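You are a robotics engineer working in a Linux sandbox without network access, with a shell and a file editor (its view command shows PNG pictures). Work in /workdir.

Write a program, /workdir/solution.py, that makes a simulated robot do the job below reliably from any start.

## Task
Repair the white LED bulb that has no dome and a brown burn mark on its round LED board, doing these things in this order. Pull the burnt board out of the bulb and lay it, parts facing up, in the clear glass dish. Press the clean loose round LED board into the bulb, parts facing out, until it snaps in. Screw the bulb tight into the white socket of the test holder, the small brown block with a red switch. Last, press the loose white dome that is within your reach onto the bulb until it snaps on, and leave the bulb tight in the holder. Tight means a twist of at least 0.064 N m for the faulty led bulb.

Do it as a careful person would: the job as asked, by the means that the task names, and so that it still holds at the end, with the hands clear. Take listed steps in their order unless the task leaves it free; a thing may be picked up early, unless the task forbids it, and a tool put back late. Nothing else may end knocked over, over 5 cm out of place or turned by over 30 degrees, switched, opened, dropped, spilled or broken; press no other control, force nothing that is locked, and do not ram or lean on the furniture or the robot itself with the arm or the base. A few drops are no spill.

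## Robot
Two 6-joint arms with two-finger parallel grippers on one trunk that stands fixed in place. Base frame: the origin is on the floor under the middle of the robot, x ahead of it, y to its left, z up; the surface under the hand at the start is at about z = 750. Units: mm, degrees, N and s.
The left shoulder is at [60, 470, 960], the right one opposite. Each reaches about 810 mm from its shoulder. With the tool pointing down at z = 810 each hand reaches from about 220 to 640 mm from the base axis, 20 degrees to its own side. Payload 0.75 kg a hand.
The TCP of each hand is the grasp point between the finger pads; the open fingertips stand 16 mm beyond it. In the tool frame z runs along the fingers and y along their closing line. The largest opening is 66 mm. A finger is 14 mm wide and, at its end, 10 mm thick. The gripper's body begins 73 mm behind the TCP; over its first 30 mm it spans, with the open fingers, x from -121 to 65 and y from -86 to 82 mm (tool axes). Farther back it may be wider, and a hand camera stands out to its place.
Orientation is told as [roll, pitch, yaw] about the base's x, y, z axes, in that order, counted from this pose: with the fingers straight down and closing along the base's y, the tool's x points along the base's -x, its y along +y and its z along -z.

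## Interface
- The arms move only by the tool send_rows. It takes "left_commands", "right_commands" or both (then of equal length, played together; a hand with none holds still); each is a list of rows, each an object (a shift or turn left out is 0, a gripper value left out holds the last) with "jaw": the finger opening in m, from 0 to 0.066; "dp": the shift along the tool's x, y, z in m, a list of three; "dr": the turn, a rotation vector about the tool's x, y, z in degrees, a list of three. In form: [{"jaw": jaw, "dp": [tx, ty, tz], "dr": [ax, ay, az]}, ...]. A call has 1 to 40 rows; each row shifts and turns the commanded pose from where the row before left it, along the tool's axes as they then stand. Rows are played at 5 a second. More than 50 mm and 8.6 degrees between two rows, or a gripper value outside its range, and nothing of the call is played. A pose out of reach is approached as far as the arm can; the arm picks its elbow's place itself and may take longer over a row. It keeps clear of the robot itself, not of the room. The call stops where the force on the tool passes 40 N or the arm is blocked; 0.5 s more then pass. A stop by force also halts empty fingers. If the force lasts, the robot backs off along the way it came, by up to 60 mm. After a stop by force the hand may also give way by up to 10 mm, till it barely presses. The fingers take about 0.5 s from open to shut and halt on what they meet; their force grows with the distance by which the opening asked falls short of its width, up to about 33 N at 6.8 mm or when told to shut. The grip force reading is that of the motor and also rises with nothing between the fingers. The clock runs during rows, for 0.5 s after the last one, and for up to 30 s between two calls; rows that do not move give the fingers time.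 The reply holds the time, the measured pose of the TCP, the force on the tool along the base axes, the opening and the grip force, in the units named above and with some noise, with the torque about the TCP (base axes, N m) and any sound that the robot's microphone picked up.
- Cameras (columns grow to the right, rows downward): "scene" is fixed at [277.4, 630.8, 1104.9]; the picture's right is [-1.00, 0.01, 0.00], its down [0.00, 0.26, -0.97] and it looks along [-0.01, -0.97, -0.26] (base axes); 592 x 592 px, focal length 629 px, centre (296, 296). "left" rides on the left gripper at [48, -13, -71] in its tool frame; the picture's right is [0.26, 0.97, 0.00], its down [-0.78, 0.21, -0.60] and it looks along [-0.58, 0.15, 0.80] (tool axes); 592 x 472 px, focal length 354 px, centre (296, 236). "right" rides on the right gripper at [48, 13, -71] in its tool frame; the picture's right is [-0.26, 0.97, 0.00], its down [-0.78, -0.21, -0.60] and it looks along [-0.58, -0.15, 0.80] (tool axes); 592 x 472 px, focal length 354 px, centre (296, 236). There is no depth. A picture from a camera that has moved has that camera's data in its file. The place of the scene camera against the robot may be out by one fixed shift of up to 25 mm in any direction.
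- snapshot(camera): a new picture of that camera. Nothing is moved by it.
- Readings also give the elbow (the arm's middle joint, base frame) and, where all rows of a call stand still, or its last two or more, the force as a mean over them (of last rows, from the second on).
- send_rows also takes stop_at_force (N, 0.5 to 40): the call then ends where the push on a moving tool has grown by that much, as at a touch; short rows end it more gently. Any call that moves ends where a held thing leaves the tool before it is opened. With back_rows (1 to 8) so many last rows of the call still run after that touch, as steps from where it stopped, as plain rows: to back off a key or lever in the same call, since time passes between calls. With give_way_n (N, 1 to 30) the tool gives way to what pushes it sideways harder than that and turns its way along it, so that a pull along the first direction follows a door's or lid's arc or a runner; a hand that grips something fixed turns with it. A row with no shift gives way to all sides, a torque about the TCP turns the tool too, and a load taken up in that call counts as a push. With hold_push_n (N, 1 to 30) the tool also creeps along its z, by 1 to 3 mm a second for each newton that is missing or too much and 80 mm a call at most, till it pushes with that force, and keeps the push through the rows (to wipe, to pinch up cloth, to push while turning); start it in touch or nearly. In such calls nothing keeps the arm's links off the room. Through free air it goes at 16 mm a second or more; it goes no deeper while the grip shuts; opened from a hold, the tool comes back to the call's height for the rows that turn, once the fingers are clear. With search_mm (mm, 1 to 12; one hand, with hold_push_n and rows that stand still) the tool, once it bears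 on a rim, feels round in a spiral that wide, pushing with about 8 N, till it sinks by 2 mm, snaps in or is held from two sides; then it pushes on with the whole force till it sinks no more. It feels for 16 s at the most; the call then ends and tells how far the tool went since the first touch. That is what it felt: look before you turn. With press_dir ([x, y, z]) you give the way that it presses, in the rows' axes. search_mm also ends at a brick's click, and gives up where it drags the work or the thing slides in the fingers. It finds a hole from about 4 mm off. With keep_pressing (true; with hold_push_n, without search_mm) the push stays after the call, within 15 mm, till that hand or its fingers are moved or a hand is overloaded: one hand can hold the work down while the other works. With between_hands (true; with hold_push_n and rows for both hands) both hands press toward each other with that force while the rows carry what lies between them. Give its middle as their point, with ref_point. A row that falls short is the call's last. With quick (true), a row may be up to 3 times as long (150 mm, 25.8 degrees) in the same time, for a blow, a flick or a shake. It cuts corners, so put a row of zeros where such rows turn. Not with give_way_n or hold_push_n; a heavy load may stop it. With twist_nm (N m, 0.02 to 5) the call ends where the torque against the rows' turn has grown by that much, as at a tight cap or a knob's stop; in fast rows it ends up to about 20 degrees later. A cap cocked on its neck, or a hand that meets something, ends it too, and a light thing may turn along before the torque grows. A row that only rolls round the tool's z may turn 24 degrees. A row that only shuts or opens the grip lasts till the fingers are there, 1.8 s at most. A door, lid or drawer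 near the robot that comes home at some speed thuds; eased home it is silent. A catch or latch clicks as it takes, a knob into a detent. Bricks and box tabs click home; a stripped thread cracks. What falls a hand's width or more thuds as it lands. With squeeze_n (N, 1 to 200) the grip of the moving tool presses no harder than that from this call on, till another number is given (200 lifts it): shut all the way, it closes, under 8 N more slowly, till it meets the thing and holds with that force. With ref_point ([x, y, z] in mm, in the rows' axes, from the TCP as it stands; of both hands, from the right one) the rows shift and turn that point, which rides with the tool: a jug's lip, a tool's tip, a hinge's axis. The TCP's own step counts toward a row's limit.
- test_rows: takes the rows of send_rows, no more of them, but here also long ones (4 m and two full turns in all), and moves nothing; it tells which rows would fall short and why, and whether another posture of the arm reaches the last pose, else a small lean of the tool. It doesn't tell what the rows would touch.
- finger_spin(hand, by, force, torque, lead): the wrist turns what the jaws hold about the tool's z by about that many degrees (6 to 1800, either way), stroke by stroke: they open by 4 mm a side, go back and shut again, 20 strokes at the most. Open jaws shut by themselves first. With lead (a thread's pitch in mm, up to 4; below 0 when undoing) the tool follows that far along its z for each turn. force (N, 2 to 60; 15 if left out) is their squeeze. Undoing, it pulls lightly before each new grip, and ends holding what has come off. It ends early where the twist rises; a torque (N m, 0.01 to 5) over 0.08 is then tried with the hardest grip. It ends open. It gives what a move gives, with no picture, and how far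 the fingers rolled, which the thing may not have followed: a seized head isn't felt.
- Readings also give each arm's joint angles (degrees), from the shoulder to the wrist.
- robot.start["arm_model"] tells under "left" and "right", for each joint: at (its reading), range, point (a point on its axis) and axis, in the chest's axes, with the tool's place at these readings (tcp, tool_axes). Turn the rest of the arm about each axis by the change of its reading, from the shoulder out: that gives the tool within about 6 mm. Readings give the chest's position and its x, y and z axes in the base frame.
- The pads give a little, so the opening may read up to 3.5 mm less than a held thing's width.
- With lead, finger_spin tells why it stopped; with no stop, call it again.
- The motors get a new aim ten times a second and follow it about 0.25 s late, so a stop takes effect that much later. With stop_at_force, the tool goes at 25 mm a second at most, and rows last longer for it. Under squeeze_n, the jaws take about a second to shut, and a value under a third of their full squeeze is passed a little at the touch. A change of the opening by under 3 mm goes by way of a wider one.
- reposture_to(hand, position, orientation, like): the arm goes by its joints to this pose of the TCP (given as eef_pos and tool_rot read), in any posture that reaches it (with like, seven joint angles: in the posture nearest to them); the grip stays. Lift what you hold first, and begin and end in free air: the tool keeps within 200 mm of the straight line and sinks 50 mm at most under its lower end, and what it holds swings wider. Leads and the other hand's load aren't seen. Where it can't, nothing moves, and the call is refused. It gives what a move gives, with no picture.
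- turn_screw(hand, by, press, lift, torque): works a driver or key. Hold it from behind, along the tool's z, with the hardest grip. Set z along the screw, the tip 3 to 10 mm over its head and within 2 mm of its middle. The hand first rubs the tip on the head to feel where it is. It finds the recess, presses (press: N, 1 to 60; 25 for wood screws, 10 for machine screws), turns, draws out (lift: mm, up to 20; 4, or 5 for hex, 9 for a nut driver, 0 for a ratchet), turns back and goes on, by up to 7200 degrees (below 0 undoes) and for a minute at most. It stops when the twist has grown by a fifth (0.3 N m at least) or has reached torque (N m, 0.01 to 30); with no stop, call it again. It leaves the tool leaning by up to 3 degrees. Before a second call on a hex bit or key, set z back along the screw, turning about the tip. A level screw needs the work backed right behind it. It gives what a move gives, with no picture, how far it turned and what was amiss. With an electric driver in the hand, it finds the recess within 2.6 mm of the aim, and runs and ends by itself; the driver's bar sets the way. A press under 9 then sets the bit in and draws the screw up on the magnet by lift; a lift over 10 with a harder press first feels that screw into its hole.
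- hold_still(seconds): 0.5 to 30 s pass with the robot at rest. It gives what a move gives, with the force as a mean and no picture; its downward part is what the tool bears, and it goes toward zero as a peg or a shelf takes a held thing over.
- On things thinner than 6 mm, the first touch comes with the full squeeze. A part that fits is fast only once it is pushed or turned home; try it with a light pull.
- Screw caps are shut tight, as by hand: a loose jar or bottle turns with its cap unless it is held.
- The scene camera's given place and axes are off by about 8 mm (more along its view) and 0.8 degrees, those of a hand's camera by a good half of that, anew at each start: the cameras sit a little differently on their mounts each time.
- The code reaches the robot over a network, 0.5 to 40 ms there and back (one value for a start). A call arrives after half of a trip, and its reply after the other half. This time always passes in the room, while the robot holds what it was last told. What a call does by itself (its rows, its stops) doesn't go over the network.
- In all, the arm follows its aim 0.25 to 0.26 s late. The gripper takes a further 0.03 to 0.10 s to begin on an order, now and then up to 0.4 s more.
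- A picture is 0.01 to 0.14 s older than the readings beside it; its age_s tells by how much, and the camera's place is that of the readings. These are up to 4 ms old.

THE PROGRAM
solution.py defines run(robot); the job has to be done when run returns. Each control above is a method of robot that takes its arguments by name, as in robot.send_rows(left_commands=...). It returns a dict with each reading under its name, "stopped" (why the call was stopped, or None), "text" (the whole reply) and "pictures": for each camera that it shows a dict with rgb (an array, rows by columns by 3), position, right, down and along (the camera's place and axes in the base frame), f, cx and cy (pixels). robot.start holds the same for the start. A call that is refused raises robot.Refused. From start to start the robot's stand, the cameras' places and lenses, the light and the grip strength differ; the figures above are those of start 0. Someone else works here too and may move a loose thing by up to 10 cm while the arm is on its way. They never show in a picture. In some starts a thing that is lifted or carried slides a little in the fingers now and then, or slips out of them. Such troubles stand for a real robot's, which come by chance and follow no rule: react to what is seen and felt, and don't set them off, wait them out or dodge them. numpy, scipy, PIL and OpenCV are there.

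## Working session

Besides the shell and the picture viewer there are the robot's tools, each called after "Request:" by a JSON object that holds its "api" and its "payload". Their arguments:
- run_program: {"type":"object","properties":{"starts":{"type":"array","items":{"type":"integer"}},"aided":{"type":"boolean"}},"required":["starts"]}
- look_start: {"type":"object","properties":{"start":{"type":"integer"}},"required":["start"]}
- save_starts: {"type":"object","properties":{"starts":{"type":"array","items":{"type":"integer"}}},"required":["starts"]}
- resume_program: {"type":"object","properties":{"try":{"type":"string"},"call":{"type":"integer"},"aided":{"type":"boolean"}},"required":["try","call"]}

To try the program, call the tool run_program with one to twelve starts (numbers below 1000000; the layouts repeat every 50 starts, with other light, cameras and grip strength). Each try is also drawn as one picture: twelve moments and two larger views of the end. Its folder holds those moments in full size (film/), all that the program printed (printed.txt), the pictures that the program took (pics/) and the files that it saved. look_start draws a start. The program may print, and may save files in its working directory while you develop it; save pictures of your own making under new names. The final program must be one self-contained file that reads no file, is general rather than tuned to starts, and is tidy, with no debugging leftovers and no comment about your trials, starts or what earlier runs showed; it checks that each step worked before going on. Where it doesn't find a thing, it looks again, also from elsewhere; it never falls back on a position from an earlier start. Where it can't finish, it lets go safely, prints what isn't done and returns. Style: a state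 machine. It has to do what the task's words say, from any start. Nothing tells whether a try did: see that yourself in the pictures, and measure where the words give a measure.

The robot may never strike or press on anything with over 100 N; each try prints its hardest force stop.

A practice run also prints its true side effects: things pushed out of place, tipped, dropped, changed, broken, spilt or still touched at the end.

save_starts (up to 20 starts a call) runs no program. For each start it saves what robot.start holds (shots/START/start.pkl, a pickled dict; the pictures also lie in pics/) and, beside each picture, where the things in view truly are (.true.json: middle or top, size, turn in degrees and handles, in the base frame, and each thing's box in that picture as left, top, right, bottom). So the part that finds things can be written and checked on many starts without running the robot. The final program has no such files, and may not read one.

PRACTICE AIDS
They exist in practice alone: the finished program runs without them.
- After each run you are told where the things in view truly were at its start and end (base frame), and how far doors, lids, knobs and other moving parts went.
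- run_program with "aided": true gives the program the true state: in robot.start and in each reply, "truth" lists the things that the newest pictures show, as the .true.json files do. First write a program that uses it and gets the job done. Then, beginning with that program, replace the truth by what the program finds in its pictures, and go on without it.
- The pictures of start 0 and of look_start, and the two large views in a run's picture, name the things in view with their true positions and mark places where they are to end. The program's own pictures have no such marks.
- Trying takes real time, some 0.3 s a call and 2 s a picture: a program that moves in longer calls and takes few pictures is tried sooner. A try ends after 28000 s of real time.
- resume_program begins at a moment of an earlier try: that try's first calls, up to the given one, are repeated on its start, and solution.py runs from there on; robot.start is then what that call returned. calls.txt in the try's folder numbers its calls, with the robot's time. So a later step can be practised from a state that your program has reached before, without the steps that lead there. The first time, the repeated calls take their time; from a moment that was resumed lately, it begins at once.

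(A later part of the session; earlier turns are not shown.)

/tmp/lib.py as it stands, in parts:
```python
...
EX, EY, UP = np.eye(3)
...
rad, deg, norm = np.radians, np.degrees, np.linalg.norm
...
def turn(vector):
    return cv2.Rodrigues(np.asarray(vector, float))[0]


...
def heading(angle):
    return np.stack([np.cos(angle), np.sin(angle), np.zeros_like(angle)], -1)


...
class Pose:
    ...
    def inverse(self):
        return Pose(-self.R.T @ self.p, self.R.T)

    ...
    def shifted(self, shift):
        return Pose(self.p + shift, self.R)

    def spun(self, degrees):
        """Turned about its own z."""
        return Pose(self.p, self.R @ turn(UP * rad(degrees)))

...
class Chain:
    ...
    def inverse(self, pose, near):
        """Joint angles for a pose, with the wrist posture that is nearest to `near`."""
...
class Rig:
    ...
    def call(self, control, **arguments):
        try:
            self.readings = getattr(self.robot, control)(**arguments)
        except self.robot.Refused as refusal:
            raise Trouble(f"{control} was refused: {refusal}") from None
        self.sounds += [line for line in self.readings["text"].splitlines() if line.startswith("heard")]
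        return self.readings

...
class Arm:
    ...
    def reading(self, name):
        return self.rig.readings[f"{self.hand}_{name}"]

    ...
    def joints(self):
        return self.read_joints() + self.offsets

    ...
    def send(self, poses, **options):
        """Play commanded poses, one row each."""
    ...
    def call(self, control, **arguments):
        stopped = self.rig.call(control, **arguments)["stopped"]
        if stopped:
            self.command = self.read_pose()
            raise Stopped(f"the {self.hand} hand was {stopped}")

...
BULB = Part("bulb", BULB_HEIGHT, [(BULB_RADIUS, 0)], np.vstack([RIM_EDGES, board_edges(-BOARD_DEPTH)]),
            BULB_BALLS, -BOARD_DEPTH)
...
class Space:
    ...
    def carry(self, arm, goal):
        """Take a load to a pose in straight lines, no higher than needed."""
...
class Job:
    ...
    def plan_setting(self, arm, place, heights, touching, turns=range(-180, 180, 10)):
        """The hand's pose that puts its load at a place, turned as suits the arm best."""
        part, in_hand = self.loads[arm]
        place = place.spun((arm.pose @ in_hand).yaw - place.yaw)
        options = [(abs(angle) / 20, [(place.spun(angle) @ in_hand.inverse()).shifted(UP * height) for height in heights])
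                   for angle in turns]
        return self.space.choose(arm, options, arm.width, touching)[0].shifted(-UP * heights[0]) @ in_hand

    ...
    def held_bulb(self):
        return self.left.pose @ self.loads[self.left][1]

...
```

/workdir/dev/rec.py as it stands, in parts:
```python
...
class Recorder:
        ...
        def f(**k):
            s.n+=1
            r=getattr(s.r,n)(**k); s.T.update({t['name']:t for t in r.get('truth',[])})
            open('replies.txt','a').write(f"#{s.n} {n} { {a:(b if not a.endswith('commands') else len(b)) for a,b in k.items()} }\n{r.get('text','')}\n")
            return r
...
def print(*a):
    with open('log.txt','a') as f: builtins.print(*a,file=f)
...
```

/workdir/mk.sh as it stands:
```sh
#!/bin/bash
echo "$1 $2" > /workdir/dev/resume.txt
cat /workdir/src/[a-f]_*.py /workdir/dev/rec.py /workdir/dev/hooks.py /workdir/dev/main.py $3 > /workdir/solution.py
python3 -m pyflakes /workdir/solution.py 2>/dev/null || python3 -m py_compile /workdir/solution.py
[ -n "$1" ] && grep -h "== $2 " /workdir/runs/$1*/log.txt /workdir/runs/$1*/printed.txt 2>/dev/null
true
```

```bash
cd /workdir && cat src/d_vision.py; cat dev/rec.py dev/hooks.py dev/main.py dev/x1.py dev/off.py rep.py
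```

```text
# ---------------------------------------------------------------------------
# The parts. A board's frame lies on its upper face with the notch toward -x;
# the bulb's and the socket's lie in their rims, the dome's in its opening.
# ---------------------------------------------------------------------------
BOARD_RADIUS, BOARD_THICKNESS = 26.4, 2.0
NOTCH_END, NOTCH_HALF_WIDTH = -19.3, 2.8
CAPACITOR, CAPACITOR_RADIUS, CAPACITOR_HEIGHT = np.array([-12.0, -2.6, 0.0]), 4.0, 11.3
INDUCTOR, BURN_SPOT = np.array([-8.9, -12.3, 0.0]), np.array([-7.0, 17.0, 0.0])
BULB_RADIUS, BULB_MOUTH, BULB_HEIGHT, BOARD_DEPTH = 29.2, 27.7, 73.0, 1.2
SOCKET_RADIUS, SOCKET_BORE, SOCKET_HEIGHT = 19.5, 14.0, 50.0
DISH_RADIUS, DISH_HEIGHT = 45.0, 24.0
DOME_RADIUS, DOME_HEIGHT = 29.7, 37.0
DOME_PROFILE = [(0, 28.2), (2.5, 29.3), (7, 29.7), (12, 29.0), (16, 27.9), (20, 26.1), (24, 23.9),
                (28, 21.3), (31, 17.8), (34, 13.0), (36.5, 7.0)]


def level_edges(points, darkward):
    """An outline is rows of: a point, the way to its dark side, the way along the edge."""
    return np.hstack([points, darkward, np.cross(UP, darkward)])


def ring(radius, z=0.0, count=90, dark_outside=True):
    return level_edges(radius * circle(count) + z * UP, circle(count) * (1 if dark_outside else -1))


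def board_edges(z=0.0):
    rim = ring(BOARD_RADIUS, z)
    rim = rim[(rim[:, 0] > 0) | (np.abs(rim[:, 1]) > NOTCH_HALF_WIDTH + 1)]
    sides = [[x, side * NOTCH_HALF_WIDTH, z, 0, -side, 0]
             for side in (-1, 1) for x in np.linspace(NOTCH_END - 1, 1.5 - BOARD_RADIUS, 6)]
    notch = np.array(sides + [[NOTCH_END, y, z, -1, 0, 0] for y in (-1.5, 0, 1.5)])
    return np.vstack([rim, level_edges(notch[:, :3], notch[:, 3:])])


def dome_edges(view, pose):
    """The dome's silhouette as one camera sees it."""
    shell = np.vstack([radius * circle(120) + z * UP for z, radius in DOME_PROFILE])
    eye = pose.inverse().place(view.camera.p)
    ahead = unit(UP * DOME_HEIGHT / 3 - eye)
    side = unit(np.cross(ahead, EX if abs(ahead[0]) < 0.8 else EY))
    outward = circle(90)[:, :2] @ [side, np.cross(ahead, side)]
    flat = (shell - eye) / ((shell - eye) @ ahead)[:, None]
    return np.hstack([shell[(flat @ outward.T).argmax(0)], outward, np.cross(ahead, outward)])


@dataclass(frozen=True, eq=False)
class Part:
    name: str
    level: float        # height of its frame when it stands on the bench
    rings: list         # (radius, z) of its round edges; the radius is negative where the inside is dark
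    edges: object       # its outline, or a function of the view that gives it
    balls: np.ndarray   # (x, y, z, radius) of balls that enclose it
    face: float = None  # z of its LED board, if it shows one
    burnt: bool = None


def ball_ring(count, radius, z, size):
    return np.c_[radius * circle(count) + z * UP, np.full(count, size)]


RIM_EDGES = np.vstack([ring(BULB_RADIUS), ring(BULB_MOUTH, dark_outside=False)])
BULB_BALLS = np.array([[0, 0, -59, 14], [0, 0, -38, 20], [0, 0, -12, 31.5]])
BOARD_BALLS = np.vstack([ball_ring(6, 18, 0, 10), [0, 0, 0, 13]])
BULB = Part("bulb", BULB_HEIGHT, [(BULB_RADIUS, 0)], np.vstack([RIM_EDGES, board_edges(-BOARD_DEPTH)]),
            BULB_BALLS, -BOARD_DEPTH)
BURNT_BOARD, CLEAN_BOARD = (Part(name, BOARD_THICKNESS, [(BOARD_RADIUS, 0)], board_edges(), BOARD_BALLS, 0.0, burnt)
                            for name, burnt in (("burnt board", True), ("clean board", False)))
DISH = Part("glass dish", 0.0, [], None, ball_ring(12, 36, 14, 12))
DOME = Part("dome", 0.0, [(30.5, 8)], dome_edges, np.vstack([ball_ring(6, 19, 10, 12), [0, 0, 15, 23]]))
SOCKET = Part("socket", SOCKET_HEIGHT, [(-SOCKET_BORE, 0), (SOCKET_RADIUS, 0), (28, -19)],
              np.vstack([ring(SOCKET_BORE, dark_outside=False), ring(SOCKET_RADIUS, count=45)]),
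              np.array([[0, 0, -20, 29]]))


# ---------------------------------------------------------------------------
# Fitting outlines to pictures
# ---------------------------------------------------------------------------
EDGE_NOISE, BLOOM = 1.5, 0.5  # pixels; bright things look a little larger than they are


def lightness(view):
    """The picture on a scale with even noise; not a number where the hand hides it."""
    if view.light is None:
        light = cv2.GaussianBlur(np.sqrt(view.rgb.astype(np.float32).mean(2) + 4), (0, 0), 0.6)
        view.light = np.where(finger_mask(view, 4), np.nan, light)
    return view.light


def sample(image, pixels):
    return ndimage.map_coordinates(image, [pixels[..., 1], pixels[..., 0]], order=1, cval=np.nan)


def find_edges(view, edges, pose, reach):
    """Near each outline point, the step from light to dark: (pixel, normal, strength)."""
    pixels = view.project(pose.place(edges[:, :3]))
    across = view.project(pose.place(edges[:, :3] + 0.1 * edges[:, 3:6])) - pixels
    along = view.project(pose.place(edges[:, :3] + 0.1 * edges[:, 6:])) - pixels
    normals = unit(along[:, ::-1] * [1, -1])
    normals *= np.sign((normals * across).sum(1))[:, None]
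    span = max(1.5, reach * view.f / norm(pose.p - view.camera.p))
    steps = np.arange(-span - 1, span + 1.01, 0.5)
    profiles = sample(lightness(view), pixels[:, None] + steps[:, None] * normals[:, None])
    drop = profiles[:, :-2] - profiles[:, 2:]
    whole = np.isfinite(drop).all(1)
    drop = np.nan_to_num(drop)
    best = np.clip((drop * (1 - 0.4 * (steps[1:-1] / span) ** 2)).argmax(1), 1, drop.shape[1] - 2)
    before, peak, after = (drop[np.arange(len(drop)), best + k] for k in (-1, 0, 1))
    fine = np.clip((after - before) / np.maximum(2 * (2 * peak - before - after), 1e-6), -1, 1)
    found = pixels + (steps[best + 1] + 0.5 * fine)[:, None] * normals
    return found, normals, np.where(whole, np.clip(peak - 0.3, 0, 1), np.nan)


def fit_outline(views, edges, guess, spread, reaches=(3.0, 2.0, 1.0, 0.7)):
    """The pose that lays an outline on the pictures' edges, and the share of it that they bear out.

    `spread` tells how far the guess may be out: x, y, z in mm, then turns about them in degrees.
    """
    spread = np.r_[spread[:3], rad(spread[3:]), [BLOOM] * len(views)]
    change = np.zeros(len(spread))

    def moved(values):
        return Pose(guess.p + values[:3], turn(values[3:6]) @ guess.R)

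    for reach in reaches:
        seen = []
        for view in views:
            rows = edges(view, moved(change)) if callable(edges) else edges
            found, normals, strength = find_edges(view, rows, moved(change), reach)
            use = np.isfinite(strength)
            seen.append((view, rows[use, :3], found[use], normals[use], strength[use]))
        strength = np.concatenate([entry[4] for entry in seen])
        if len(strength) < 15:
            return guess, 0.0

        def misses(values):
            pose = moved(values)
            return np.concatenate([((view.project(pose.place(points)) - found) * normals).sum(1) + bloom
                                   for (view, points, found, normals, _), bloom in zip(seen, values[6:])])

        for _ in range(5):
            miss = misses(change)
            slope = np.stack([misses(change + 1e-4 * e) - miss for e in np.eye(len(change))], 1) / 1e-4
            weight = strength / (1 + (miss / (0.7 * reach)) ** 2) ** 2 / EDGE_NOISE ** 2
            normal = slope.T @ (weight[:, None] * slope) + np.diag(spread ** -2)
            change -= np.linalg.solve(normal, slope.T @ (weight * miss) + change / spread ** 2)
    return moved(change), float(np.mean((strength > 0.2) & (np.abs(misses(change)) < 1.2)))


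# ---------------------------------------------------------------------------
# Finding the parts
# ---------------------------------------------------------------------------
CELL = 2.0
SEARCH_CORNER, SEARCH_CELLS = np.array([150.0, -450.0, 0.0]), (290, 440)
DARK_SPOTS = np.array([CAPACITOR + 2 * UP, CAPACITOR + 5 * UP, INDUCTOR + 2 * UP,
                       [-4, 8.5, 1], [-2.3, -7.5, 1], [-22.5, 0, 0], BURN_SPOT])
PLAIN_SPOTS = np.vstack([radius * circle(24) for radius in (14, 18, 22)])
BENCH_LIGHTNESS = 13.0  # at the most
STANDING = np.array([3, 3, 0.5, 0.01, 0.01, 2])


def top_view(view, z):
    """The picture's lightness laid out over the search area, on the level plane at height z."""
    lens = np.array([[view.f, 0, view.centre[0] - 0.5], [0, view.f, view.centre[1] - 0.5], [0, 0, 1]])
    plane = lens @ view.camera.R.T @ np.c_[CELL * EX, CELL * EY, SEARCH_CORNER + z * UP - view.camera.p]
    top = cv2.warpPerspective(cv2.GaussianBlur(lightness(view), (0, 0), 0.8), plane, SEARCH_CELLS,
                              flags=cv2.INTER_LINEAR | cv2.WARP_INVERSE_MAP, borderValue=np.nan)
    rows, columns = np.ogrid[:top.shape[0], :top.shape[1]]
    top[plane[2, 0] * columns + plane[2, 1] * rows + plane[2, 2] < 20] = np.nan
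    return top


def peaks(score, z, count):
    """The best places in a map of the search area, as (place, score)."""
    rows, columns = np.mgrid[:score.shape[0], :score.shape[1]]
    for _ in range(count):
        row, column = np.unravel_index(score.argmax(), score.shape)
        near = np.hypot(rows - row, columns - column) < 7
        peak = near * np.maximum(score - 0.85 * score.max(), 0) + 1e-12 * near
        middle = np.array([np.average(columns, weights=peak), np.average(rows, weights=peak), 0])
        yield SEARCH_CORNER + CELL * middle + z * UP, score.max()
        score[near] = -1


def ring_evidence(view, radius, z):
    """Over the search area: how well a level ring's edge shows at each place, and how much of it is in view."""
    slopes = np.array(np.gradient(top_view(view, z)))
    steepness = np.hypot(*slopes)
    slopes /= steepness + 0.1
    reach = int(abs(radius) / CELL) + 3
    offsets = CELL * np.mgrid[-reach:reach + 1, -reach:reach + 1]
    distance = np.maximum(np.hypot(*offsets), 1)
    band = np.exp(-0.5 * ((distance - abs(radius)) / 1.3) ** 2)

    def gather(image, weights):
        return cv2.matchTemplate(np.pad(np.nan_to_num(image).astype(np.float32), reach),
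                                 (weights * band / band.sum()).astype(np.float32), cv2.TM_CCORR)

    inward = -np.sign(radius) * sum(gather(slope, offset / distance) for slope, offset in zip(slopes, offsets))
    return inward, gather(np.isfinite(steepness), 1.0)


def candidates(part, views, z, count=4):
    """The likeliest places of a part whose frame lies at height z, as (place, score)."""
    total, weight = 0.0, 0.2
    for view in views:
        shown, seen = np.mean([ring_evidence(view, radius, z + height) for radius, height in part.rings], 0)
        total, weight = total + shown * seen ** 2, weight + seen ** 3
    return peaks(total / weight, z, count)


def dish_evidence(view, z):
    """The clear dish shows as an even disc that is, all round, a little lighter than the dark bench."""
    top = cv2.GaussianBlur(top_view(view, z + DISH_HEIGHT), (3, 3), 0.9)
    votes, seen = 0.0, 3.0
    for way in circle(32)[:, 1::-1]:
        wall, inner, outer, bench = (ndimage.shift(top, np.round(-way * (DISH_RADIUS + out) / CELL), order=0, cval=np.nan)
                                     for out in (-11, -5, 5, 11))
        step = inner / outer - 1
        uneven = (np.abs(wall / inner - 1) > 0.15) | (np.abs(bench / outer - 1) > 0.4 * step)
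        votes += np.where((step > 0.07) & (step < 0.6) & (outer < BENCH_LIGHTNESS) & ~uneven, 1, -2) * np.isfinite(step)
        seen += np.isfinite(step)
    return votes / seen


def find_dish(views, z, near=None):
    """The dish's pose; less of it needs to show where it is expected."""
    score = np.max([dish_evidence(view, z) for view in views], 0)
    if near is not None:
        column, row = (near - SEARCH_CORNER)[:2] / CELL
        rows, columns = np.ogrid[:score.shape[0], :score.shape[1]]
        score += 0.23 * (np.hypot(rows - row, columns - column) < 6)
    place, best = next(peaks(score, z, 1))
    return Pose(place) if best > 0.78 else None


def nearest_views(views, place, count=3):
    """The closest of the pictures that show most of what lies around a place."""
    def shows(view):
        ahead = (place - view.camera.p) @ view.camera.R[:, 2] > 40
        return ahead and np.isfinite(sample(lightness(view), view.project(place + 25 * circle(16)))).mean() > 0.65

    return sorted(filter(shows, views), key=lambda view: norm(view.camera.p - place))[:count]


def board_turn(view, face):
    """By how many degrees a board's dark parts are turned from a pose, and how plainly they show."""
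    light = lightness(view) ** 2
    plain = sample(light, view.project(face.place(PLAIN_SPOTS)))
    if np.isfinite(plain).mean() < 0.3:
        return 0.0, 0.0
    turns = np.arange(-180, 180, 3)
    spots = sample(light, view.project([face.spun(angle).place(DARK_SPOTS) for angle in turns]))
    dark = np.nan_to_num(1 - np.minimum(spots / np.nanpercentile(plain, 70), 1), nan=0.15).mean(1)
    best = turns[ndimage.gaussian_filter1d(dark, 1.5, mode="wrap").argmax()]
    return best, dark.max() - dark[np.abs(wrap(rad(turns - best))) > rad(25)].max()


def is_burnt(view, face):
    red, _, blue = view.rgb.astype(np.float32).transpose(2, 0, 1)
    warmth = (red - blue) / (red + blue + 10)
    around, plain = (sample(warmth, view.project(face.place(spots)))
                     for spots in (BURN_SPOT + 3.5 * circle(16), PLAIN_SPOTS))
    return np.nanmean(np.r_[around, 0]) - np.nanmedian(plain) > 0.035


def recognise(part, views, guess, spread=STANDING):
    """The exact pose of a part that lies near a guess, or None if the pictures show something else."""
    views = nearest_views(views, guess.p)
    if not views:
        return None
    pose, support = fit_outline(views, part.edges, guess, spread)
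    if part.face is not None:
        face = pose @ Pose(part.face * UP)
        angle, plainness = max((board_turn(view, face) for view in views), key=lambda found: found[1])
        if plainness < 0.1:
            return None
        pose, support = fit_outline(views, part.edges, pose.spun(angle), spread, (2.0, 1.0, 0.7))
        if part.burnt not in (None, any(is_burnt(view, pose) for view in views)):
            return None
    return pose if support > 0.6 else None


def detect(part, views, z, spread=STANDING):
    """The pose of an upright part whose frame lies at height z, or None."""
    if part is DISH:
        return find_dish(views, z)
    for place, score in candidates(part, views, z):
        pose = recognise(part, views, Pose(place), spread) if score > 0.2 else None
        if pose:
            return pose
    return None


def track(part, view, expected):
    """The pose of a held part, which may have slid or swung between the fingers, and its support."""
    spread = np.array([2, 2, 2, 4, 4, 4])
    best = fit_outline([view], part.edges, expected, spread)
    if best[1] < 0.75:
        tool = view.camera @ view.arm.mount.inverse()
        for swing, x, z in product((0, -8, 8, -16, 16), (0, -4, 4), (0, -4, 4, 8)):
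            moved = tool @ Pose(FINGERTIP + [x, 0, z], turn(EY * rad(swing))) @ Pose(-FINGERTIP)
            found = fit_outline([view], part.edges, moved @ tool.inverse() @ expected, spread)
            if found[1] > best[1] + 0.05:
                best = found
    return best


# ---- development recorder
import pickle, os, glob, sys
np.set_printoptions(precision=1, suppress=True, linewidth=220)
class Recorder:
    def __init__(s, robot): s.r=robot; s.start=robot.start; s.Refused=robot.Refused; s.n=0; s.T={t['name']:t for t in robot.start.get('truth',[])}; s.verbose=False
    def __getattr__(s, n):
        def f(**k):
            s.n+=1
            r=getattr(s.r,n)(**k); s.T.update({t['name']:t for t in r.get('truth',[])})
            open('replies.txt','a').write(f"#{s.n} {n} { {a:(b if not a.endswith('commands') else len(b)) for a,b in k.items()} }\n{r.get('text','')}\n")
            return r
        return f
class P_(pickle.Pickler):
    def persistent_id(s,o):
        if isinstance(o,Recorder): return 'robot'
        if isinstance(o,Part): return next(k for k,v in globals().items() if v is o)
        if isinstance(o,type) and globals().get(o.__name__) is o and o.__module__==Pose.__module__: return o.__name__
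def save(robot,name,obj,quiet=False):
    with open(f'{name}.pkl','wb') as f: P_(f).dump((robot.n,robot.T,obj))
    if not quiet: print('saved',name,'at call',robot.n)
def restore(robot,run,name):
    class U_(pickle.Unpickler):
        def persistent_load(s,i): return robot if i=='robot' else globals()[i]
    robot.n,robot.T,obj=U_(open(glob.glob(f'/workdir/runs/{run}*/{name}.pkl')[0],'rb')).load()
    return obj
def tr(robot,*names):
    return ' '.join(f"{n.split()[0][:3]}{n.split()[-1]}={robot.T[n]['centre']} t{robot.T[n].get('tilt')} y{robot.T[n].get('yaw')}" for n in names)
def dump_views(views,table,T,name='views.pkl'):
    pickle.dump(dict(table=table,T=T,views=[dict(rgb=v.rgb,f=v.f,centre=v.centre,camera=(v.camera.p,v.camera.R),mount=(v.arm.mount.p,v.arm.mount.R),hand=v.arm.hand,joints=v.joints,width=v.width) for v in views]),open(name,'wb'))
import builtins
def print(*a):
    with open('log.txt','a') as f: builtins.print(*a,file=f)
def say(*a): print(*a); builtins.print(*a)
def _hook(cls,name,after):
    f=getattr(cls,name)
    def g(self,*a,**k):
        r=f(self,*a,**k); after(self,r,*a,**k); return r
    setattr(cls,name,g)
def _desc(P): 
    z=-P.R[:,2]; return f"{P.p} side {deg(bearing(P.R[:,0])):.0f} lean {deg(np.arccos(z[2])):.0f}>{deg(bearing(z)):.0f}"
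import builtins
_gl=[0]
def min(*a,**k):
    if len(a)==1 and isinstance(a[0],list): _gl[0]=a[0]
    return builtins.min(*a,**k)
def _chosen(s,r,arm,o,w,t=(),oa=None):
    g=[(s.clearance(arm,p,w,t,oa),int(np.argmin(_gl[0])),i) for i,p in enumerate(r)]; g=builtins.min(g)
    print('  choose',arm.hand,_desc(r[0]),'gap %.0f term %d pose %d'%g,'q',deg(arm.solve(r[0])).round())
_hook(Space,'choose',_chosen)
_cl=Job.check_load
def _check(s,arm):
    b=s.loads[arm][1]; r=_cl(s,arm); d=b.inverse()@r
    print('  load',d.p,deg(turn_vector(d.R)),'w',arm.width,'sup',round(_last[0],2)); return r
Job.check_load=_check
_last=[0]; _tr=track
def track(*a):
    r=_tr(*a); _last[0]=r[1]; return r
_st=Arm.settle
def _settle(s,goal,*a,**k):
    n=s.rig.robot.n; _st(s,goal,*a,**k); n=s.rig.robot.n-n
    if n>7: print('  settle',s.hand,n,goal.p-s.pose.p,'elbow',round(deg(s.joints[2])))
Arm.settle=_settle
_lo=Job.lower
def _lower(s,arm,goal,*a,**k):
    r=_lo(s,arm,goal,*a,**k); print('  lower',r,arm.pose.p-goal.p,'cmd',arm.command.p-arm.read_pose().p,arm.reading('ft_force')); return r
Job.lower=_lower
_al=Arm.look
_views=[]
def _look(s,*a,**k):
    v=_al(s,*a,**k); _views.append((s.rig.robot.n,v,dict(s.rig.robot.T))); return v
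Arm.look=_look
def dump_looks():
    pickle.dump([dict(n=n,T=T,f=v.f,centre=v.centre,camera=(v.camera.p,v.camera.R),mount=(v.arm.mount.p,v.arm.mount.R),hand=v.arm.hand,joints=v.joints,width=v.width,cover=v.cover) for n,v,T in _views],open('looks.pkl','wb'))
_moves=[]
_ac=Arm.call
def _call(s,control,**k):
    b=s.read_joints(); t=s.rig.readings['clock']
    try: _ac(s,control,**k)
    finally:
        if control=='reposture_to': c=Pose(np.array(k['position']),Rotation.from_euler('xyz',k['orientation'],degrees=True).as_matrix()@TOOL_DOWN)
        else: c=s.command
        a=s.read_joints(); _moves.append((s.rig.robot.n,s.hand,control,len(k.get(s.hand+'_commands',[])),b,s.chain.inverse(c,a),a,s.rig.readings['clock']-t,s.reading('ft_force'),s.reading('moment')))
Arm.call=_call
import traceback
experiment=None
def run(robot):
    robot=Recorder(robot)
    res=open('/workdir/dev/resume.txt').read().split()
    if res:
        job,state=restore(robot,res[0],res[1]); state=State[state]; job.rig.readings=robot.start
    else: job,state=Job(robot),State.CALIBRATE
    try:
      if experiment: return experiment(job,robot)
      while state is not State.DONE:
        print(f"== {state.name} call {robot.n} t={job.rig.readings['clock']}")
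        sv=job.survey
        if state.name not in('FIND_PARTS',): job.survey=[]
        save(robot,f'{state.name}',(job,state.name),quiet=True); job.survey=sv
        try: state=job.step(state)
        except Trouble as e:
            say('TROUBLE',state.name,e,'call',robot.n); print(''.join(traceback.format_tb(e.__traceback__)[-3:])); break
    finally:
        say('sounds',[s[7:] for s in job.rig.sounds]); dump_looks(); pickle.dump(_moves,open('moves.pkl','wb'))
def repo(a,q):
    pose=a.chain.forward(q); angles = Rotation.from_matrix(pose.R @ TOOL_DOWN).as_euler("xyz", degrees=True)
    like = np.insert(deg(q) * np.where([1, 0, 0, 1, 0, 1], a.chain.mirror, 1), 2, 0.0)
    a.call("reposture_to", hand=a.hand, position=pose.p.tolist(), orientation=angles.tolist(), like=like.tolist()); a.command=pose
def experiment(job,robot):
    a=job.right
    seat = job.plan_setting(a, job.held_bulb() @ Pose(BULB.face * UP), (0, 30), (BULB,))
    g=(seat @ job.loads[a][1].inverse()).shifted(UP * 50)
    for goal in (g,g.shifted([-80,-110,0])):
        job.space.carry(a, goal)
        q=a.chain.inverse(a.command,a.read_joints()); q0=a.read_joints(); print('q',deg(q0))
        def series(tag,f,n=12):
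            out=[]; t=job.rig.readings['clock']
            for i in range(n): f(i); out.append('%.2f/%.0f'%(deg(a.read_joints()-q0)[2],a.reading('ft_force')[0]))
            print(tag,' '.join(out),'dt %.2f'%((job.rig.readings['clock']-t)/n))
        series('hold',lambda i: job.rig.call('hold_still',seconds=0.5))
        series('zero',lambda i: a.rest())
        series('repo',lambda i: repo(a,q))
        series('hold',lambda i: job.rig.call('hold_still',seconds=0.5))
        series('repo waist',lambda i: repo(a,q+rad([0.1*(i+1),0,0,0,0,0])))
        series('rows waist',lambda i: a.send([a.chain.forward(q+rad([0.1*(11-i),0,0,0,0,0]))]))
        series('repo elbow',lambda i: repo(a,q+rad([0,0,0.15*(i+1),0,0,0])))
        series('repo elbow back',lambda i: repo(a,q+rad([0,0,0.15*(11-i),0,0,0])))
# offline helpers
import pickle, glob, time, sys
import numpy as np
np.set_printoptions(precision=2, suppress=True, linewidth=220)
src=''.join(open(f).read() for f in sorted(glob.glob('/workdir/src/[a-z]_*.py')))
open('/tmp/lib.py','w').write(src)
sys.path.insert(0,'/tmp')
from lib import *
class Fake:
    class Refused(Exception): pass
    def __init__(s,run):
        s.d=pickle.load(open(glob.glob(f'/workdir/runs/{run}*/log.pkl')[0],'rb')); s.start=s.d['start']; s.log=s.d['log']; s.cur=None
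    def snapshot(s,camera): return s.cur
def load(run):
    f=Fake(run); rig=Rig(f); A={h:Arm(rig,h) for h in('left','right')}; views=[]
    T={t['name']:t for t in f.start.get('truth',[])}
    for n,k,r in f.log:
        T.update({t['name']:t for t in r.get('truth',[])})
        if n=='snapshot':
            if k['camera']=='scene': continue
            f.cur=r; v=A[k['camera']].look(); v.truth={t['name']:t for t in r.get('truth',[])}; views.append(v)
        elif 'left_eef_pos' in r: rig.readings=r
    return f,A,views,T
class FArm:
    pass
def loadv(run):
    d=pickle.load(open(glob.glob(f'/workdir/runs/{run}*/views.pkl')[0],'rb')); V=[]
    for x in d['views']:
        a=FArm(); a.mount=Pose(*x['mount']); a.hand=x['hand']
        v=View(x['rgb'],x['f'],x['centre'],Pose(*x['camera']),a,x['joints'],x['width']); v.name=x.get('name'); V.append(v)
    return d,V
def rect(v,c,half,res,R=np.eye(3)):
    g=np.arange(-half,half,res)+res/2
    P=c+(g[None,:,None]*R[:,0]-g[:,None,None]*R[:,1])
    m=v.project(P).astype(np.float32)
    return cv2.remap(v.rgb,m[...,0],m[...,1],cv2.INTER_CUBIC)
def sheet(ims,cols,name='v/m.png'):
    ims=list(ims)
    while len(ims)%cols: ims.append(ims[0]*0)
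    cv2.imwrite('/workdir/'+name,np.vstack([np.hstack(ims[i:i+cols]) for i in range(0,len(ims),cols)])[...,::-1])
def grid(im,half,res,step=5):
    im=im.copy(); n=im.shape[0]
    for k in range(-int(half//step),int(half//step)+1):
        p=int(round(n/2+k*step/res)); col=(255,0,0) if k==0 else (0,200,0)
        if 0<=p<n: im[p,::3]=col; im[::3,p]=col
    return im
def zoom(v,c,half,size,curves=(),gamma=1):
    u=v.project(c); s=size/(2*half); o=np.round(u-half).astype(int)
    im=cv2.warpAffine(v.rgb,np.array([[s,0,(-o[0]+.5)*s-.5],[0,s,(-o[1]+.5)*s-.5]]),(size,size),flags=cv2.INTER_CUBIC)
    im=(255*(im/255.)**gamma).astype(np.uint8)
    for P in curves:
        for p in (v.project(P)-o+.5)*s-.5: cv2.circle(im,tuple(np.round(p).astype(int)),1,(255,0,0),-1)
    return im
def looks(run):
    """views of a run by my call number"""
    d=glob.glob(f'/workdir/runs/{run}*')[0]; L=pickle.load(open(d+'/looks.pkl','rb'))
    fs=sorted(glob.glob(d+'/pics/*.png'),key=lambda f:int(f.split('/')[-1].split('_')[0])); fs=[f for f in fs if not f.split('/')[-1].startswith('000')][-len(L):]
    V={}
    for x,f in zip(L,fs):
        a=FArm(); a.mount=Pose(*x['mount']); a.hand=x['hand']
        v=View(cv2.imread(f)[...,::-1].copy(),x['f'],x['centre'],Pose(*x['camera']),a,x['joints'],x['width'],x['cover']); v.T=x['T']; v.file=f; V[x['n']]=v
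    return V
def masked(v):
    im=v.rgb.copy(); m=finger_mask(v,4); im[m]=im[m]*0.6+np.array([100,0,0]); return im
import sys,re,glob
t=open(glob.glob(f'/workdir/runs/{sys.argv[1]}*')[0]+'/replies.txt').read()
a,b=int(sys.argv[2]),int(sys.argv[3]); keys=sys.argv[4].split(',')
for blk in re.split(r'(?m)^#',t)[1:]:
    n=int(blk.split()[0])
    if a<=n<=b:
        L=blk.splitlines(); head=L[0].split()[1][:6]
        print(n,head,' '.join(l.split(': ',1)[1].replace(' ','') for k in keys for l in L if l.startswith(k)),' '.join(l for l in L if l.startswith(('heard','stopped'))))
```

```bash
cd /workdir && cat runs/031_start3/log.txt | cut -c1-260; python3 rep.py 031_start3 143 215 right_eef,right_tool_rot,right_ft,right_joint | sed -n '1,2p;24,27p;48,62p'
```

```text
  choose right [413.7  32.3 838.7] side -73 lean 26>-75 gap 10 term 2 pose 0 q [ 48.  63.  42.  24.  62. -67.]
q [ 47.5  58.8  38.6  27.9  67.3 -63.9]
hold -0.06/-18 -0.07/-17 -0.13/-15 -0.22/-14 -0.22/-13 -0.18/-11 -0.18/-10 -0.21/-11 -0.25/-10 -0.40/-10 -0.39/-8 -0.39/-8 dt 1.03
zero -0.38/-7 -0.25/-7 -0.16/-7 -0.15/-7 -0.14/-6 -0.14/-6 -0.13/-6 -0.23/-5 -0.38/-6 -0.38/-6 -0.47/-5 -0.45/-6 dt 0.74
repo -0.45/-15 -0.45/-14 -0.49/-13 -0.42/-12 -0.47/-12 -0.46/-11 -0.46/-10 -0.54/-9 -0.54/-10 -0.54/-9 -0.52/-8 -0.52/-8 dt 0.75
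hold -0.55/-7 -0.54/-7 -0.53/-7 -0.53/-6 -0.43/-6 -0.53/-6 -0.52/-5 -0.67/-5 -0.66/-4 -0.65/-4 -0.58/-6 -0.57/-5 dt 1.03
repo waist -0.47/2 -0.59/10 -0.20/11 -0.22/-13 -0.33/-9 -0.31/-7 -0.29/-4 -0.37/-3 -0.39/1 -0.41/-17 -0.57/-9 -0.57/-8 dt 0.74
rows waist -0.62/-6 -0.69/4 -0.67/-8 -0.63/-8 -0.78/-6 -0.69/-9 -0.79/-20 -0.90/-11 -0.55/6 -0.68/-6 -0.81/-12 -0.74/-12 dt 0.75
repo elbow -0.38/9 -0.39/8 -0.15/-4 -0.15/9 0.24/8 0.17/7 0.95/8 0.72/6 0.68/-5 0.91/5 0.87/8 1.67/-5 dt 0.74
repo elbow back 1.63/-5 1.50/-9 0.91/-17 0.26/-17 0.74/11 0.61/-16 0.37/5 0.38/5 0.15/-16 -0.49/-17 -0.58/-18 -0.49/4 dt 0.74
q [ 45.8  33.4  86.8  34.1  48.8 -76.5]
hold 0.07/8 0.13/7 0.18/6 0.24/5 0.29/6 0.29/4 0.30/4 0.32/4 0.34/4 0.36/3 0.36/3 0.38/3 dt 1.03
zero 0.38/2 0.38/3 0.38/3 0.38/3 0.38/2 0.36/2 0.35/3 0.37/2 0.37/2 0.37/2 0.36/1 0.36/2 dt 0.75
repo 0.35/-3 0.30/-3 0.33/-3 0.33/-2 0.38/-2 0.36/-2 0.40/-0 0.38/0 0.37/1 0.37/0 0.35/1 0.35/1 dt 0.74
hold 0.37/-0 0.35/0 0.35/1 0.34/0 0.34/1 0.32/1 0.32/1 0.33/1 0.33/-0 0.31/0 0.31/0 0.31/0 dt 1.03
repo waist 0.23/-0 0.23/5 0.27/-4 0.24/-3 0.22/-3 0.28/-2 0.23/2 0.25/3 0.26/-0 0.21/0 0.24/1 0.29/3 dt 0.74
rows waist 0.31/-0 0.31/2 0.29/-2 0.23/-4 0.19/-3 0.17/-1 0.21/2 0.19/-2 0.16/-3 0.27/3 0.22/1 0.34/-0 dt 0.75
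repo elbow 0.28/7 0.28/-3 0.31/1 0.52/6 0.55/4 0.56/4 0.79/2 0.96/5 1.30/5 1.33/6 1.46/6 1.63/6 dt 0.74
repo elbow back 1.77/3 1.77/-2 1.75/-8 1.74/-8 1.43/-7 1.46/-5 1.32/-4 1.15/-7 0.86/-8 0.72/-8 0.52/-6 0.38/-6 dt 0.75
sounds ['pop']
143 hold_s [411.8,41.5,908.8] [0.5,-30.9,103.8] [-18.3,-18.2,-1.9] [47.5,47.6,0.0,49.7,27.9,67.4,-63.9] 
144 hold_s [411.9,41.6,908.9] [0.4,-30.9,103.9] [-16.8,-17.4,-2.4] [47.5,47.6,0.0,49.7,27.9,67.4,-63.9] 
166 send_r [412.2,42.0,907.7] [0.6,-30.9,103.8] [-5.5,-4.0,-0.4] [47.5,47.9,0.0,49.4,27.9,67.5,-63.9] 
167 repost [412.2,42.0,907.7] [0.6,-30.9,103.8] [-14.6,-15.0,-1.4] [47.5,47.9,0.0,49.4,27.9,67.5,-63.9] 
168 repost [412.2,42.0,907.7] [0.6,-30.9,103.8] [-14.0,-14.3,-1.5] [47.5,47.9,0.0,49.3,27.9,67.6,-63.9] 
169 repost [412.3,42.0,907.7] [0.6,-30.9,103.8] [-12.6,-13.6,-1.1] [47.5,47.9,0.0,49.3,27.9,67.6,-63.9] 
190 hold_s [412.5,41.9,906.7] [0.7,-30.9,103.8] [-4.7,-4.0,0.2] [47.4,48.2,0.0,49.1,28.0,67.7,-63.9] 
191 repost [412.5,41.9,906.6] [0.7,-30.9,103.7] [1.5,0.3,1.8] [47.4,48.2,0.0,49.0,28.0,67.7,-63.9] 
192 repost [412.2,42.6,906.1] [0.7,-30.9,103.7] [9.9,8.7,3.6] [47.5,48.2,0.0,49.1,28.0,67.5,-63.9] 
193 repost [410.7,42.9,904.2] [0.8,-30.8,103.7] [10.7,10.7,4.3] [47.6,48.2,0.0,49.4,28.0,67.4,-63.9] 
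194 repost [410.2,42.4,904.0] [1.0,-30.7,103.7] [-13.2,-14.5,-2.8] [47.6,48.2,0.0,49.5,28.0,67.5,-63.9] 
195 repost [408.9,43.4,904.1] [1.0,-30.7,103.9] [-9.3,-9.6,-2.1] [47.8,48.2,0.0,49.5,28.0,67.5,-63.9] 
196 repost [408.2,43.8,904.1] [1.0,-30.7,104.0] [-6.7,-6.8,-0.9] [47.9,48.2,0.0,49.4,28.0,67.5,-63.9] 
197 repost [407.0,44.6,904.2] [1.0,-30.7,104.1] [-3.7,-4.8,-1.6] [48.0,48.2,0.0,49.4,28.0,67.6,-63.9] 
198 repost [406.2,45.3,904.2] [1.0,-30.7,104.2] [-3.4,-3.2,0.3] [48.1,48.2,0.0,49.4,27.9,67.6,-63.9] 
199 repost [405.5,46.0,904.1] [1.0,-30.7,104.2] [1.3,-0.3,2.4] [48.2,48.2,0.0,49.4,27.9,67.5,-63.8] 
200 repost [404.3,46.3,905.6] [1.0,-30.7,104.4] [-17.1,-19.1,-3.2] [48.3,48.2,0.0,49.2,27.9,67.8,-63.7] 
201 repost [403.7,47.0,905.6] [1.0,-30.7,104.5] [-8.9,-10.8,-0.3] [48.4,48.2,0.0,49.1,27.9,67.9,-63.7] 
202 repost [402.7,47.7,905.6] [1.0,-30.7,104.6] [-7.6,-9.0,0.3] [48.5,48.2,0.0,49.1,27.9,67.9,-63.7] 
203 send_r [402.7,47.8,905.6] [1.0,-30.7,104.6] [-5.7,-6.8,-0.5] [48.5,48.2,0.0,49.1,27.9,67.9,-63.7] 
204 send_r [402.7,47.8,905.5] [1.0,-30.7,104.7] [4.3,5.4,2.1] [48.5,48.2,0.0,49.0,27.9,67.9,-63.8] 
```

```bash
cd /workdir && cat > dev/x1.py <<'EOF'
def experiment(job,robot):
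    a=job.right
    seat = job.plan_setting(a, job.held_bulb() @ Pose(BULB.face * UP), (0, 30), (BULB,))
    g=(seat @ job.loads[a][1].inverse()).shifted(UP * 50)
    job.space.carry(a, g)
    job.rig.call('hold_still',seconds=25)
    out=heading(a.joints[0]); side=np.cross(UP,out)
    def series(tag,f,n=20):
        o=[]
        for i in range(n):
            a.send([f(a.command)]*3); o.append('%.0f'%(np.dot(a.reading('ft_force'),out)))
        print(tag,' '.join(o),'|',a.reading('joint angles'))
    series('zero',lambda c:c,6)
    series('1um',lambda c:c.shifted(out*0.001))
    series('20um out',lambda c:c.shifted(out*0.02),30)
    series('20um in',lambda c:c.shifted(-out*0.02),30)
    series('50um side',lambda c:c.shifted(side*0.05),30)
    series('pitch .005',lambda c:Pose(c.p,turn(side*rad(0.005))@c.R),30)
    series('spin .05',lambda c:c.spun(0.05),20)
EOF
./mk.sh 029_start3 PRESS_BOARD dev/x1.py; cat runs/029_start3/pics/$(ls runs/029_start3/pics | grep json | tail -1)
```

```text
== PRESS_BOARD call 141 t=140.6
{"position": [421.9, -35.3, 900.2], "right": [-0.9905, -0.0218, 0.1351], "down": [0.1149, 0.403, 0.9079], "along": [-0.0743, 0.915, -0.3967], "f": 353.8, "cx": 296.0, "cy": 236.0, "age_s": 0.027}
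```

Request:
{"api": "resume_program", "payload": {"try": "029_start3", "call": 141, "aided": true}}

```text
start 3: the program ran to its end; ended at 360 s after 168 calls; force stops 0; side effects: bulb is still touched; new board is still touched; picture: runs/032_start3/film.png
truly, at the start (base frame, mm): faulty led bulb middle [420.0, 50.0, 786.0], turned -90.0 degrees; faulty led board middle [420.0, 50.0, 827.0], turned -90.0 degrees; glass dish middle [420.0, -150.0, 763.0], turned -90.0 degrees; bulb test holder middle [597.0, 220.0, 775.0], turned -90.0 degrees; new led board middle [400.0, -50.0, 757.0], turned -90.0 degrees; black crocodile clip middle [573.0, -39.0, 754.0], turned 176.0 degrees; green hook clip middle [589.0, 5.0, 753.0], turned 99.0 degrees; yellow hook clip middle [601.0, 7.0, 753.0], turned 96.0 degrees; red hook clip middle [615.0, -4.0, 753.0], turned 103.0 degrees; red lead plug middle [637.0, -5.0, 754.0], turned 104.0 degrees; usb lead socket middle [627.0, 24.0, 754.0], turned 95.0 degrees; green hook clip lead middle [671.0, -150.0, 752.0]; bulb diffuser middle [410.0, 170.0, 768.0], turned -90.0 degrees; yellow hook clip lead middle [675.0, -147.0, 752.0]; red hook clip lead middle [684.0, -149.0, 752.0]; black tester clip middle [646.0, -290.0, 755.0], turned -56.0 degrees
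truly, at the end (base frame, mm): faulty led bulb middle [421.0, 46.0, 787.0], turned -90.0 degrees; faulty led board middle [421.0, -148.0, 761.0], turned -91.0 degrees; glass dish middle [420.0, -150.0, 763.0], turned -90.0 degrees; bulb test holder middle [597.0, 220.0, 775.0], turned -90.0 degrees; new led board middle [420.0, 48.0, 876.0], turned -88.0 degrees; bulb diffuser middle [410.0, 170.0, 768.0], turned -90.0 degrees; black crocodile clip middle [573.0, -39.0, 754.0], turned 176.0 degrees; green hook clip middle [589.0, 5.0, 753.0], turned 99.0 degrees; yellow hook clip middle [601.0, 7.0, 753.0], turned 96.0 degrees; red hook clip middle [615.0, -4.0, 753.0], turned 103.0 degrees; usb lead socket middle [627.0, 24.0, 754.0], turned 95.0 degrees; bulb test switch middle [596.0, 186.0, 778.0], turned to -12.0 degrees (shut -12.0, open 12.0); red lead plug middle [637.0, -5.0, 754.0], turned 104.0 degrees; hot air hose middle [736.0, 9.0, 765.0]; hot air wand middle [674.0, 260.0, 780.0], turned 90.0 degrees; green hook clip lead middle [671.0, -150.0, 752.0]
truly, parts that move: bulb test switch turns from -12 (shut) to 12 (open) degrees: -12 at the start, -12 to -12 on the way, -12 at the end
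sounds ['pop']
```

```bash
cd /workdir && cat runs/032*/log.txt
```

```text
  choose right [413.7  32.3 838.7] side -73 lean 26>-75 gap 10 term 2 pose 0 q [ 48.  63.  42.  24.  62. -67.]
zero -6 -6 -6 -5 -6 -6 | [47.5, 48.0, 0.0, 49.3, 28.0, 67.6, -63.9]
1um 10 8 8 7 6 4 4 3 3 2 2 2 1 1 -0 -0 -0 -1 -1 -1 | [47.5, 48.1, 0.0, 49.6, 27.9, 67.4, -63.9]
20um out -1 -1 -1 -1 -1 -1 -1 -1 -1 -1 -2 -0 0 -2 0 -1 -2 -0 -1 -2 -0 -1 -1 -0 -1 0 -1 -0 -1 -1 | [47.5, 48.2, 0.0, 49.6, 27.9, 67.4, -63.9]
20um in -1 -1 -1 -1 0 -0 0 -1 -1 -1 -0 -1 -0 -1 -1 -1 -0 -1 -1 0 -0 -0 0 -0 -0 -0 0 -1 -1 1 | [47.5, 48.2, 0.0, 49.6, 27.9, 67.4, -63.9]
50um side 1 0 -0 -1 -1 0 -1 -0 -0 0 -1 -1 -0 -1 0 0 -0 -1 0 -0 0 0 0 -0 -1 -1 0 -1 -0 -0 | [47.5, 48.2, 0.0, 49.6, 27.9, 67.4, -64.0]
pitch .005 -0 -0 1 -0 -1 0 -0 -0 -0 -0 0 -1 -1 -0 -1 -0 -1 0 -1 -0 0 -0 -1 -1 -0 1 -1 -1 0 1 | [47.5, 48.2, 0.0, 49.6, 27.9, 67.4, -64.0]
spin .05 1 -11 -16 -15 -13 -1 -1 1 0 -0 -1 16 -13 4 3 -3 -1 -1 -3 -2 | [47.5, 48.3, 0.0, 49.8, 27.9, 67.1, -63.3]
sounds ['pop']
```

```bash
cd /workdir && cat > dev/x1.py <<'EOF'
def experiment(job,robot):
    a=job.right
    seat = job.plan_setting(a, job.held_bulb() @ Pose(BULB.face * UP), (0, 30), (BULB,))
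    g=(seat @ job.loads[a][1].inverse()).shifted(UP * 50)
    job.space.carry(a, g)
    job.rig.call('hold_still',seconds=25)
    out=heading(a.joints[0]); side=np.cross(UP,out)
    def series(tag,f,n=20):
        o=[];s=[];w=[]
        for i in range(n):
            a.send([f(a.command,i)]*2); F=a.reading('ft_force'); o.append('%.0f'%(np.dot(F,out))); s.append('%.0f'%(np.dot(F,side))); w.append('%.0f'%(10*(a.reading('joint angles')[3]-49)))
        print(tag,'\n r',' '.join(o),'\n s',' '.join(s),'\n e',' '.join(w),'|',a.reading('joint angles'))
        job.rig.call('hold_still',seconds=15)
    series('1um',lambda c,i:c.shifted(out*0.001),4)
    series('50um out',lambda c,i:c.shifted(out*0.05),30)
    series('50um in',lambda c,i:c.shifted(-out*0.05),30)
    series('200um side',lambda c,i:c.shifted(side*0.2),20)
    series('AB spin',lambda c,i:c.spun(2*(-1)**i),12)
    series('AB side',lambda c,i:c.shifted(side*1.5*(-1)**i),12)
    series('spin .01',lambda c,i:c.spun(0.01),30)
EOF
./mk.sh 029_start3 PRESS_BOARD dev/x1.py
```

```text
== PRESS_BOARD call 141 t=140.6
```

Request:
{"api": "resume_program", "payload": {"try": "029_start3", "call": 141}}

```text
start 3: the program ran to its end; ended at 409 s after 147 calls; force stops 0; side effects: bulb is still touched; new board is still touched; picture: runs/033_start3/film.png
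truly, at the start (base frame, mm): faulty led bulb middle [420.0, 50.0, 786.0], turned -90.0 degrees; faulty led board middle [420.0, 50.0, 827.0], turned -90.0 degrees; glass dish middle [420.0, -150.0, 763.0], turned -90.0 degrees; bulb test holder middle [597.0, 220.0, 775.0], turned -90.0 degrees; new led board middle [400.0, -50.0, 757.0], turned -90.0 degrees; black crocodile clip middle [573.0, -39.0, 754.0], turned 176.0 degrees; green hook clip middle [589.0, 5.0, 753.0], turned 99.0 degrees; yellow hook clip middle [601.0, 7.0, 753.0], turned 96.0 degrees; red hook clip middle [615.0, -4.0, 753.0], turned 103.0 degrees; red lead plug middle [637.0, -5.0, 754.0], turned 104.0 degrees; usb lead socket middle [627.0, 24.0, 754.0], turned 95.0 degrees; green hook clip lead middle [671.0, -150.0, 752.0]; bulb diffuser middle [410.0, 170.0, 768.0], turned -90.0 degrees; yellow hook clip lead middle [675.0, -147.0, 752.0]; red hook clip lead middle [684.0, -149.0, 752.0]; black tester clip middle [646.0, -290.0, 755.0], turned -56.0 degrees
truly, at the end (base frame, mm): faulty led bulb middle [421.0, 46.0, 787.0], turned -91.0 degrees; faulty led board middle [421.0, -148.0, 761.0], turned -91.0 degrees; glass dish middle [420.0, -150.0, 763.0], turned -90.0 degrees; bulb test holder middle [597.0, 220.0, 775.0], turned -90.0 degrees; new led board middle [417.0, 50.0, 875.0], turned -88.0 degrees; bulb diffuser middle [410.0, 170.0, 768.0], turned -90.0 degrees; black crocodile clip middle [573.0, -39.0, 754.0], turned 176.0 degrees; green hook clip middle [589.0, 5.0, 753.0], turned 99.0 degrees; yellow hook clip middle [601.0, 7.0, 753.0], turned 96.0 degrees; red hook clip middle [615.0, -4.0, 753.0], turned 103.0 degrees; usb lead socket middle [627.0, 24.0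, 754.0], turned 95.0 degrees; bulb test switch middle [596.0, 186.0, 778.0], turned to -12.0 degrees (shut -12.0, open 12.0); red lead plug middle [637.0, -5.0, 754.0], turned 104.0 degrees; hot air hose middle [736.0, 9.0, 765.0]; hot air wand middle [674.0, 260.0, 780.0], turned 90.0 degrees; green hook clip lead middle [671.0, -150.0, 752.0]
truly, parts that move: bulb test switch turns from -12 (shut) to 12 (open) degrees: -12 at the start, -12 to -12 on the way, -12 at the end
sounds ['pop']
```

```bash
cd /workdir && cat runs/033*/log.txt
```

```text
  choose right [413.7  32.3 838.7] side -73 lean 26>-75 gap 10 term 2 pose 0 q [ 48.  63.  42.  24.  62. -67.]
1um 
 r -3 -4 -4 -4 
 s 0 -0 1 0 
 e 5 5 5 5 | [47.5, 48.0, 0.0, 49.5, 28.0, 67.4, -64.0]
50um out 
 r -2 -2 -2 -2 -2 -2 -2 -2 -2 -3 -2 -2 -2 -3 -2 -2 -1 -3 -1 -2 -2 -2 -2 -1 -1 -0 -0 -1 -2 -1 
 s -1 1 -0 1 -1 -1 -0 0 -0 -0 -0 -1 1 -0 0 1 -0 1 -0 -1 -0 -0 0 -0 1 -0 -0 -0 -1 -0 
 e 5 5 5 5 5 5 5 5 5 5 5 5 5 5 5 5 5 5 5 5 5 5 5 5 5 5 5 5 5 5 | [47.5, 48.2, 0.0, 49.5, 28.0, 67.4, -64.0]
50um in 
 r -1 -0 -1 -1 -1 -2 -1 -1 -0 -1 -1 -1 -1 -1 -0 -1 -1 -0 0 -1 -0 -1 -2 -0 -1 -1 -1 -0 -0 -1 
 s -1 -1 0 -0 0 0 0 -0 0 -0 -1 -1 0 -1 1 -0 0 -1 -1 1 -0 1 1 -0 0 0 0 0 -0 1 
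 e 5 5 5 5 5 5 5 5 5 5 5 5 5 5 5 5 5 5 5 5 5 5 5 5 5 5 5 5 5 5 | [47.5, 48.3, 0.0, 49.5, 28.0, 67.4, -64.0]
200um side 
 r -13 -12 -11 1 1 1 1 1 1 2 6 -18 17 2 1 1 -23 -22 -8 -7 
 s 0 -1 0 -1 -1 -0 -0 -1 -1 -1 -0 0 -0 -1 -1 0 -0 0 0 -0 
 e 6 5 5 5 5 5 5 5 5 5 5 5 6 6 6 6 5 4 4 3 | [47.7, 48.3, 0.0, 49.3, 28.0, 67.3, -63.8]
AB spin 
 r -2 -1 -16 -8 15 18 0 -2 2 -6 15 20 
 s -0 1 -1 1 -1 -0 -0 -0 -0 0 -0 -1 
 e 4 4 4 4 4 7 7 7 7 7 7 12 | [47.8, 48.4, 0.0, 50.2, 27.9, 66.8, -63.6]
AB side 
 r -11 0 -15 -18 -15 5 5 5 -11 5 6 6 
 s -1 1 -0 0 0 1 -1 0 -1 -0 -0 1 
 e 14 13 13 9 8 8 8 8 8 8 8 8 | [47.8, 48.3, 0.0, 49.8, 27.9, 66.9, -63.6]
spin .01 
 r 1 -7 -12 4 4 9 7 -13 -11 -11 -10 -8 -7 7 6 -10 6 -17 0 1 1 1 1 0 -21 -5 9 9 11 16 
 s -1 -1 -0 -0 -2 -0 0 0 0 -0 0 0 0 -0 -1 0 -0 -0 0 -0 -0 0 -1 1 1 0 0 -1 -0 -1 
 e 9 9 9 9 9 9 9 9 9 9 8 8 8 8 8 8 8 8 8 8 8 8 8 8 8 7 7 7 7 8 | [47.8, 48.3, 0.0, 49.8, 27.8, 66.9, -63.6]
sounds ['pop']
```

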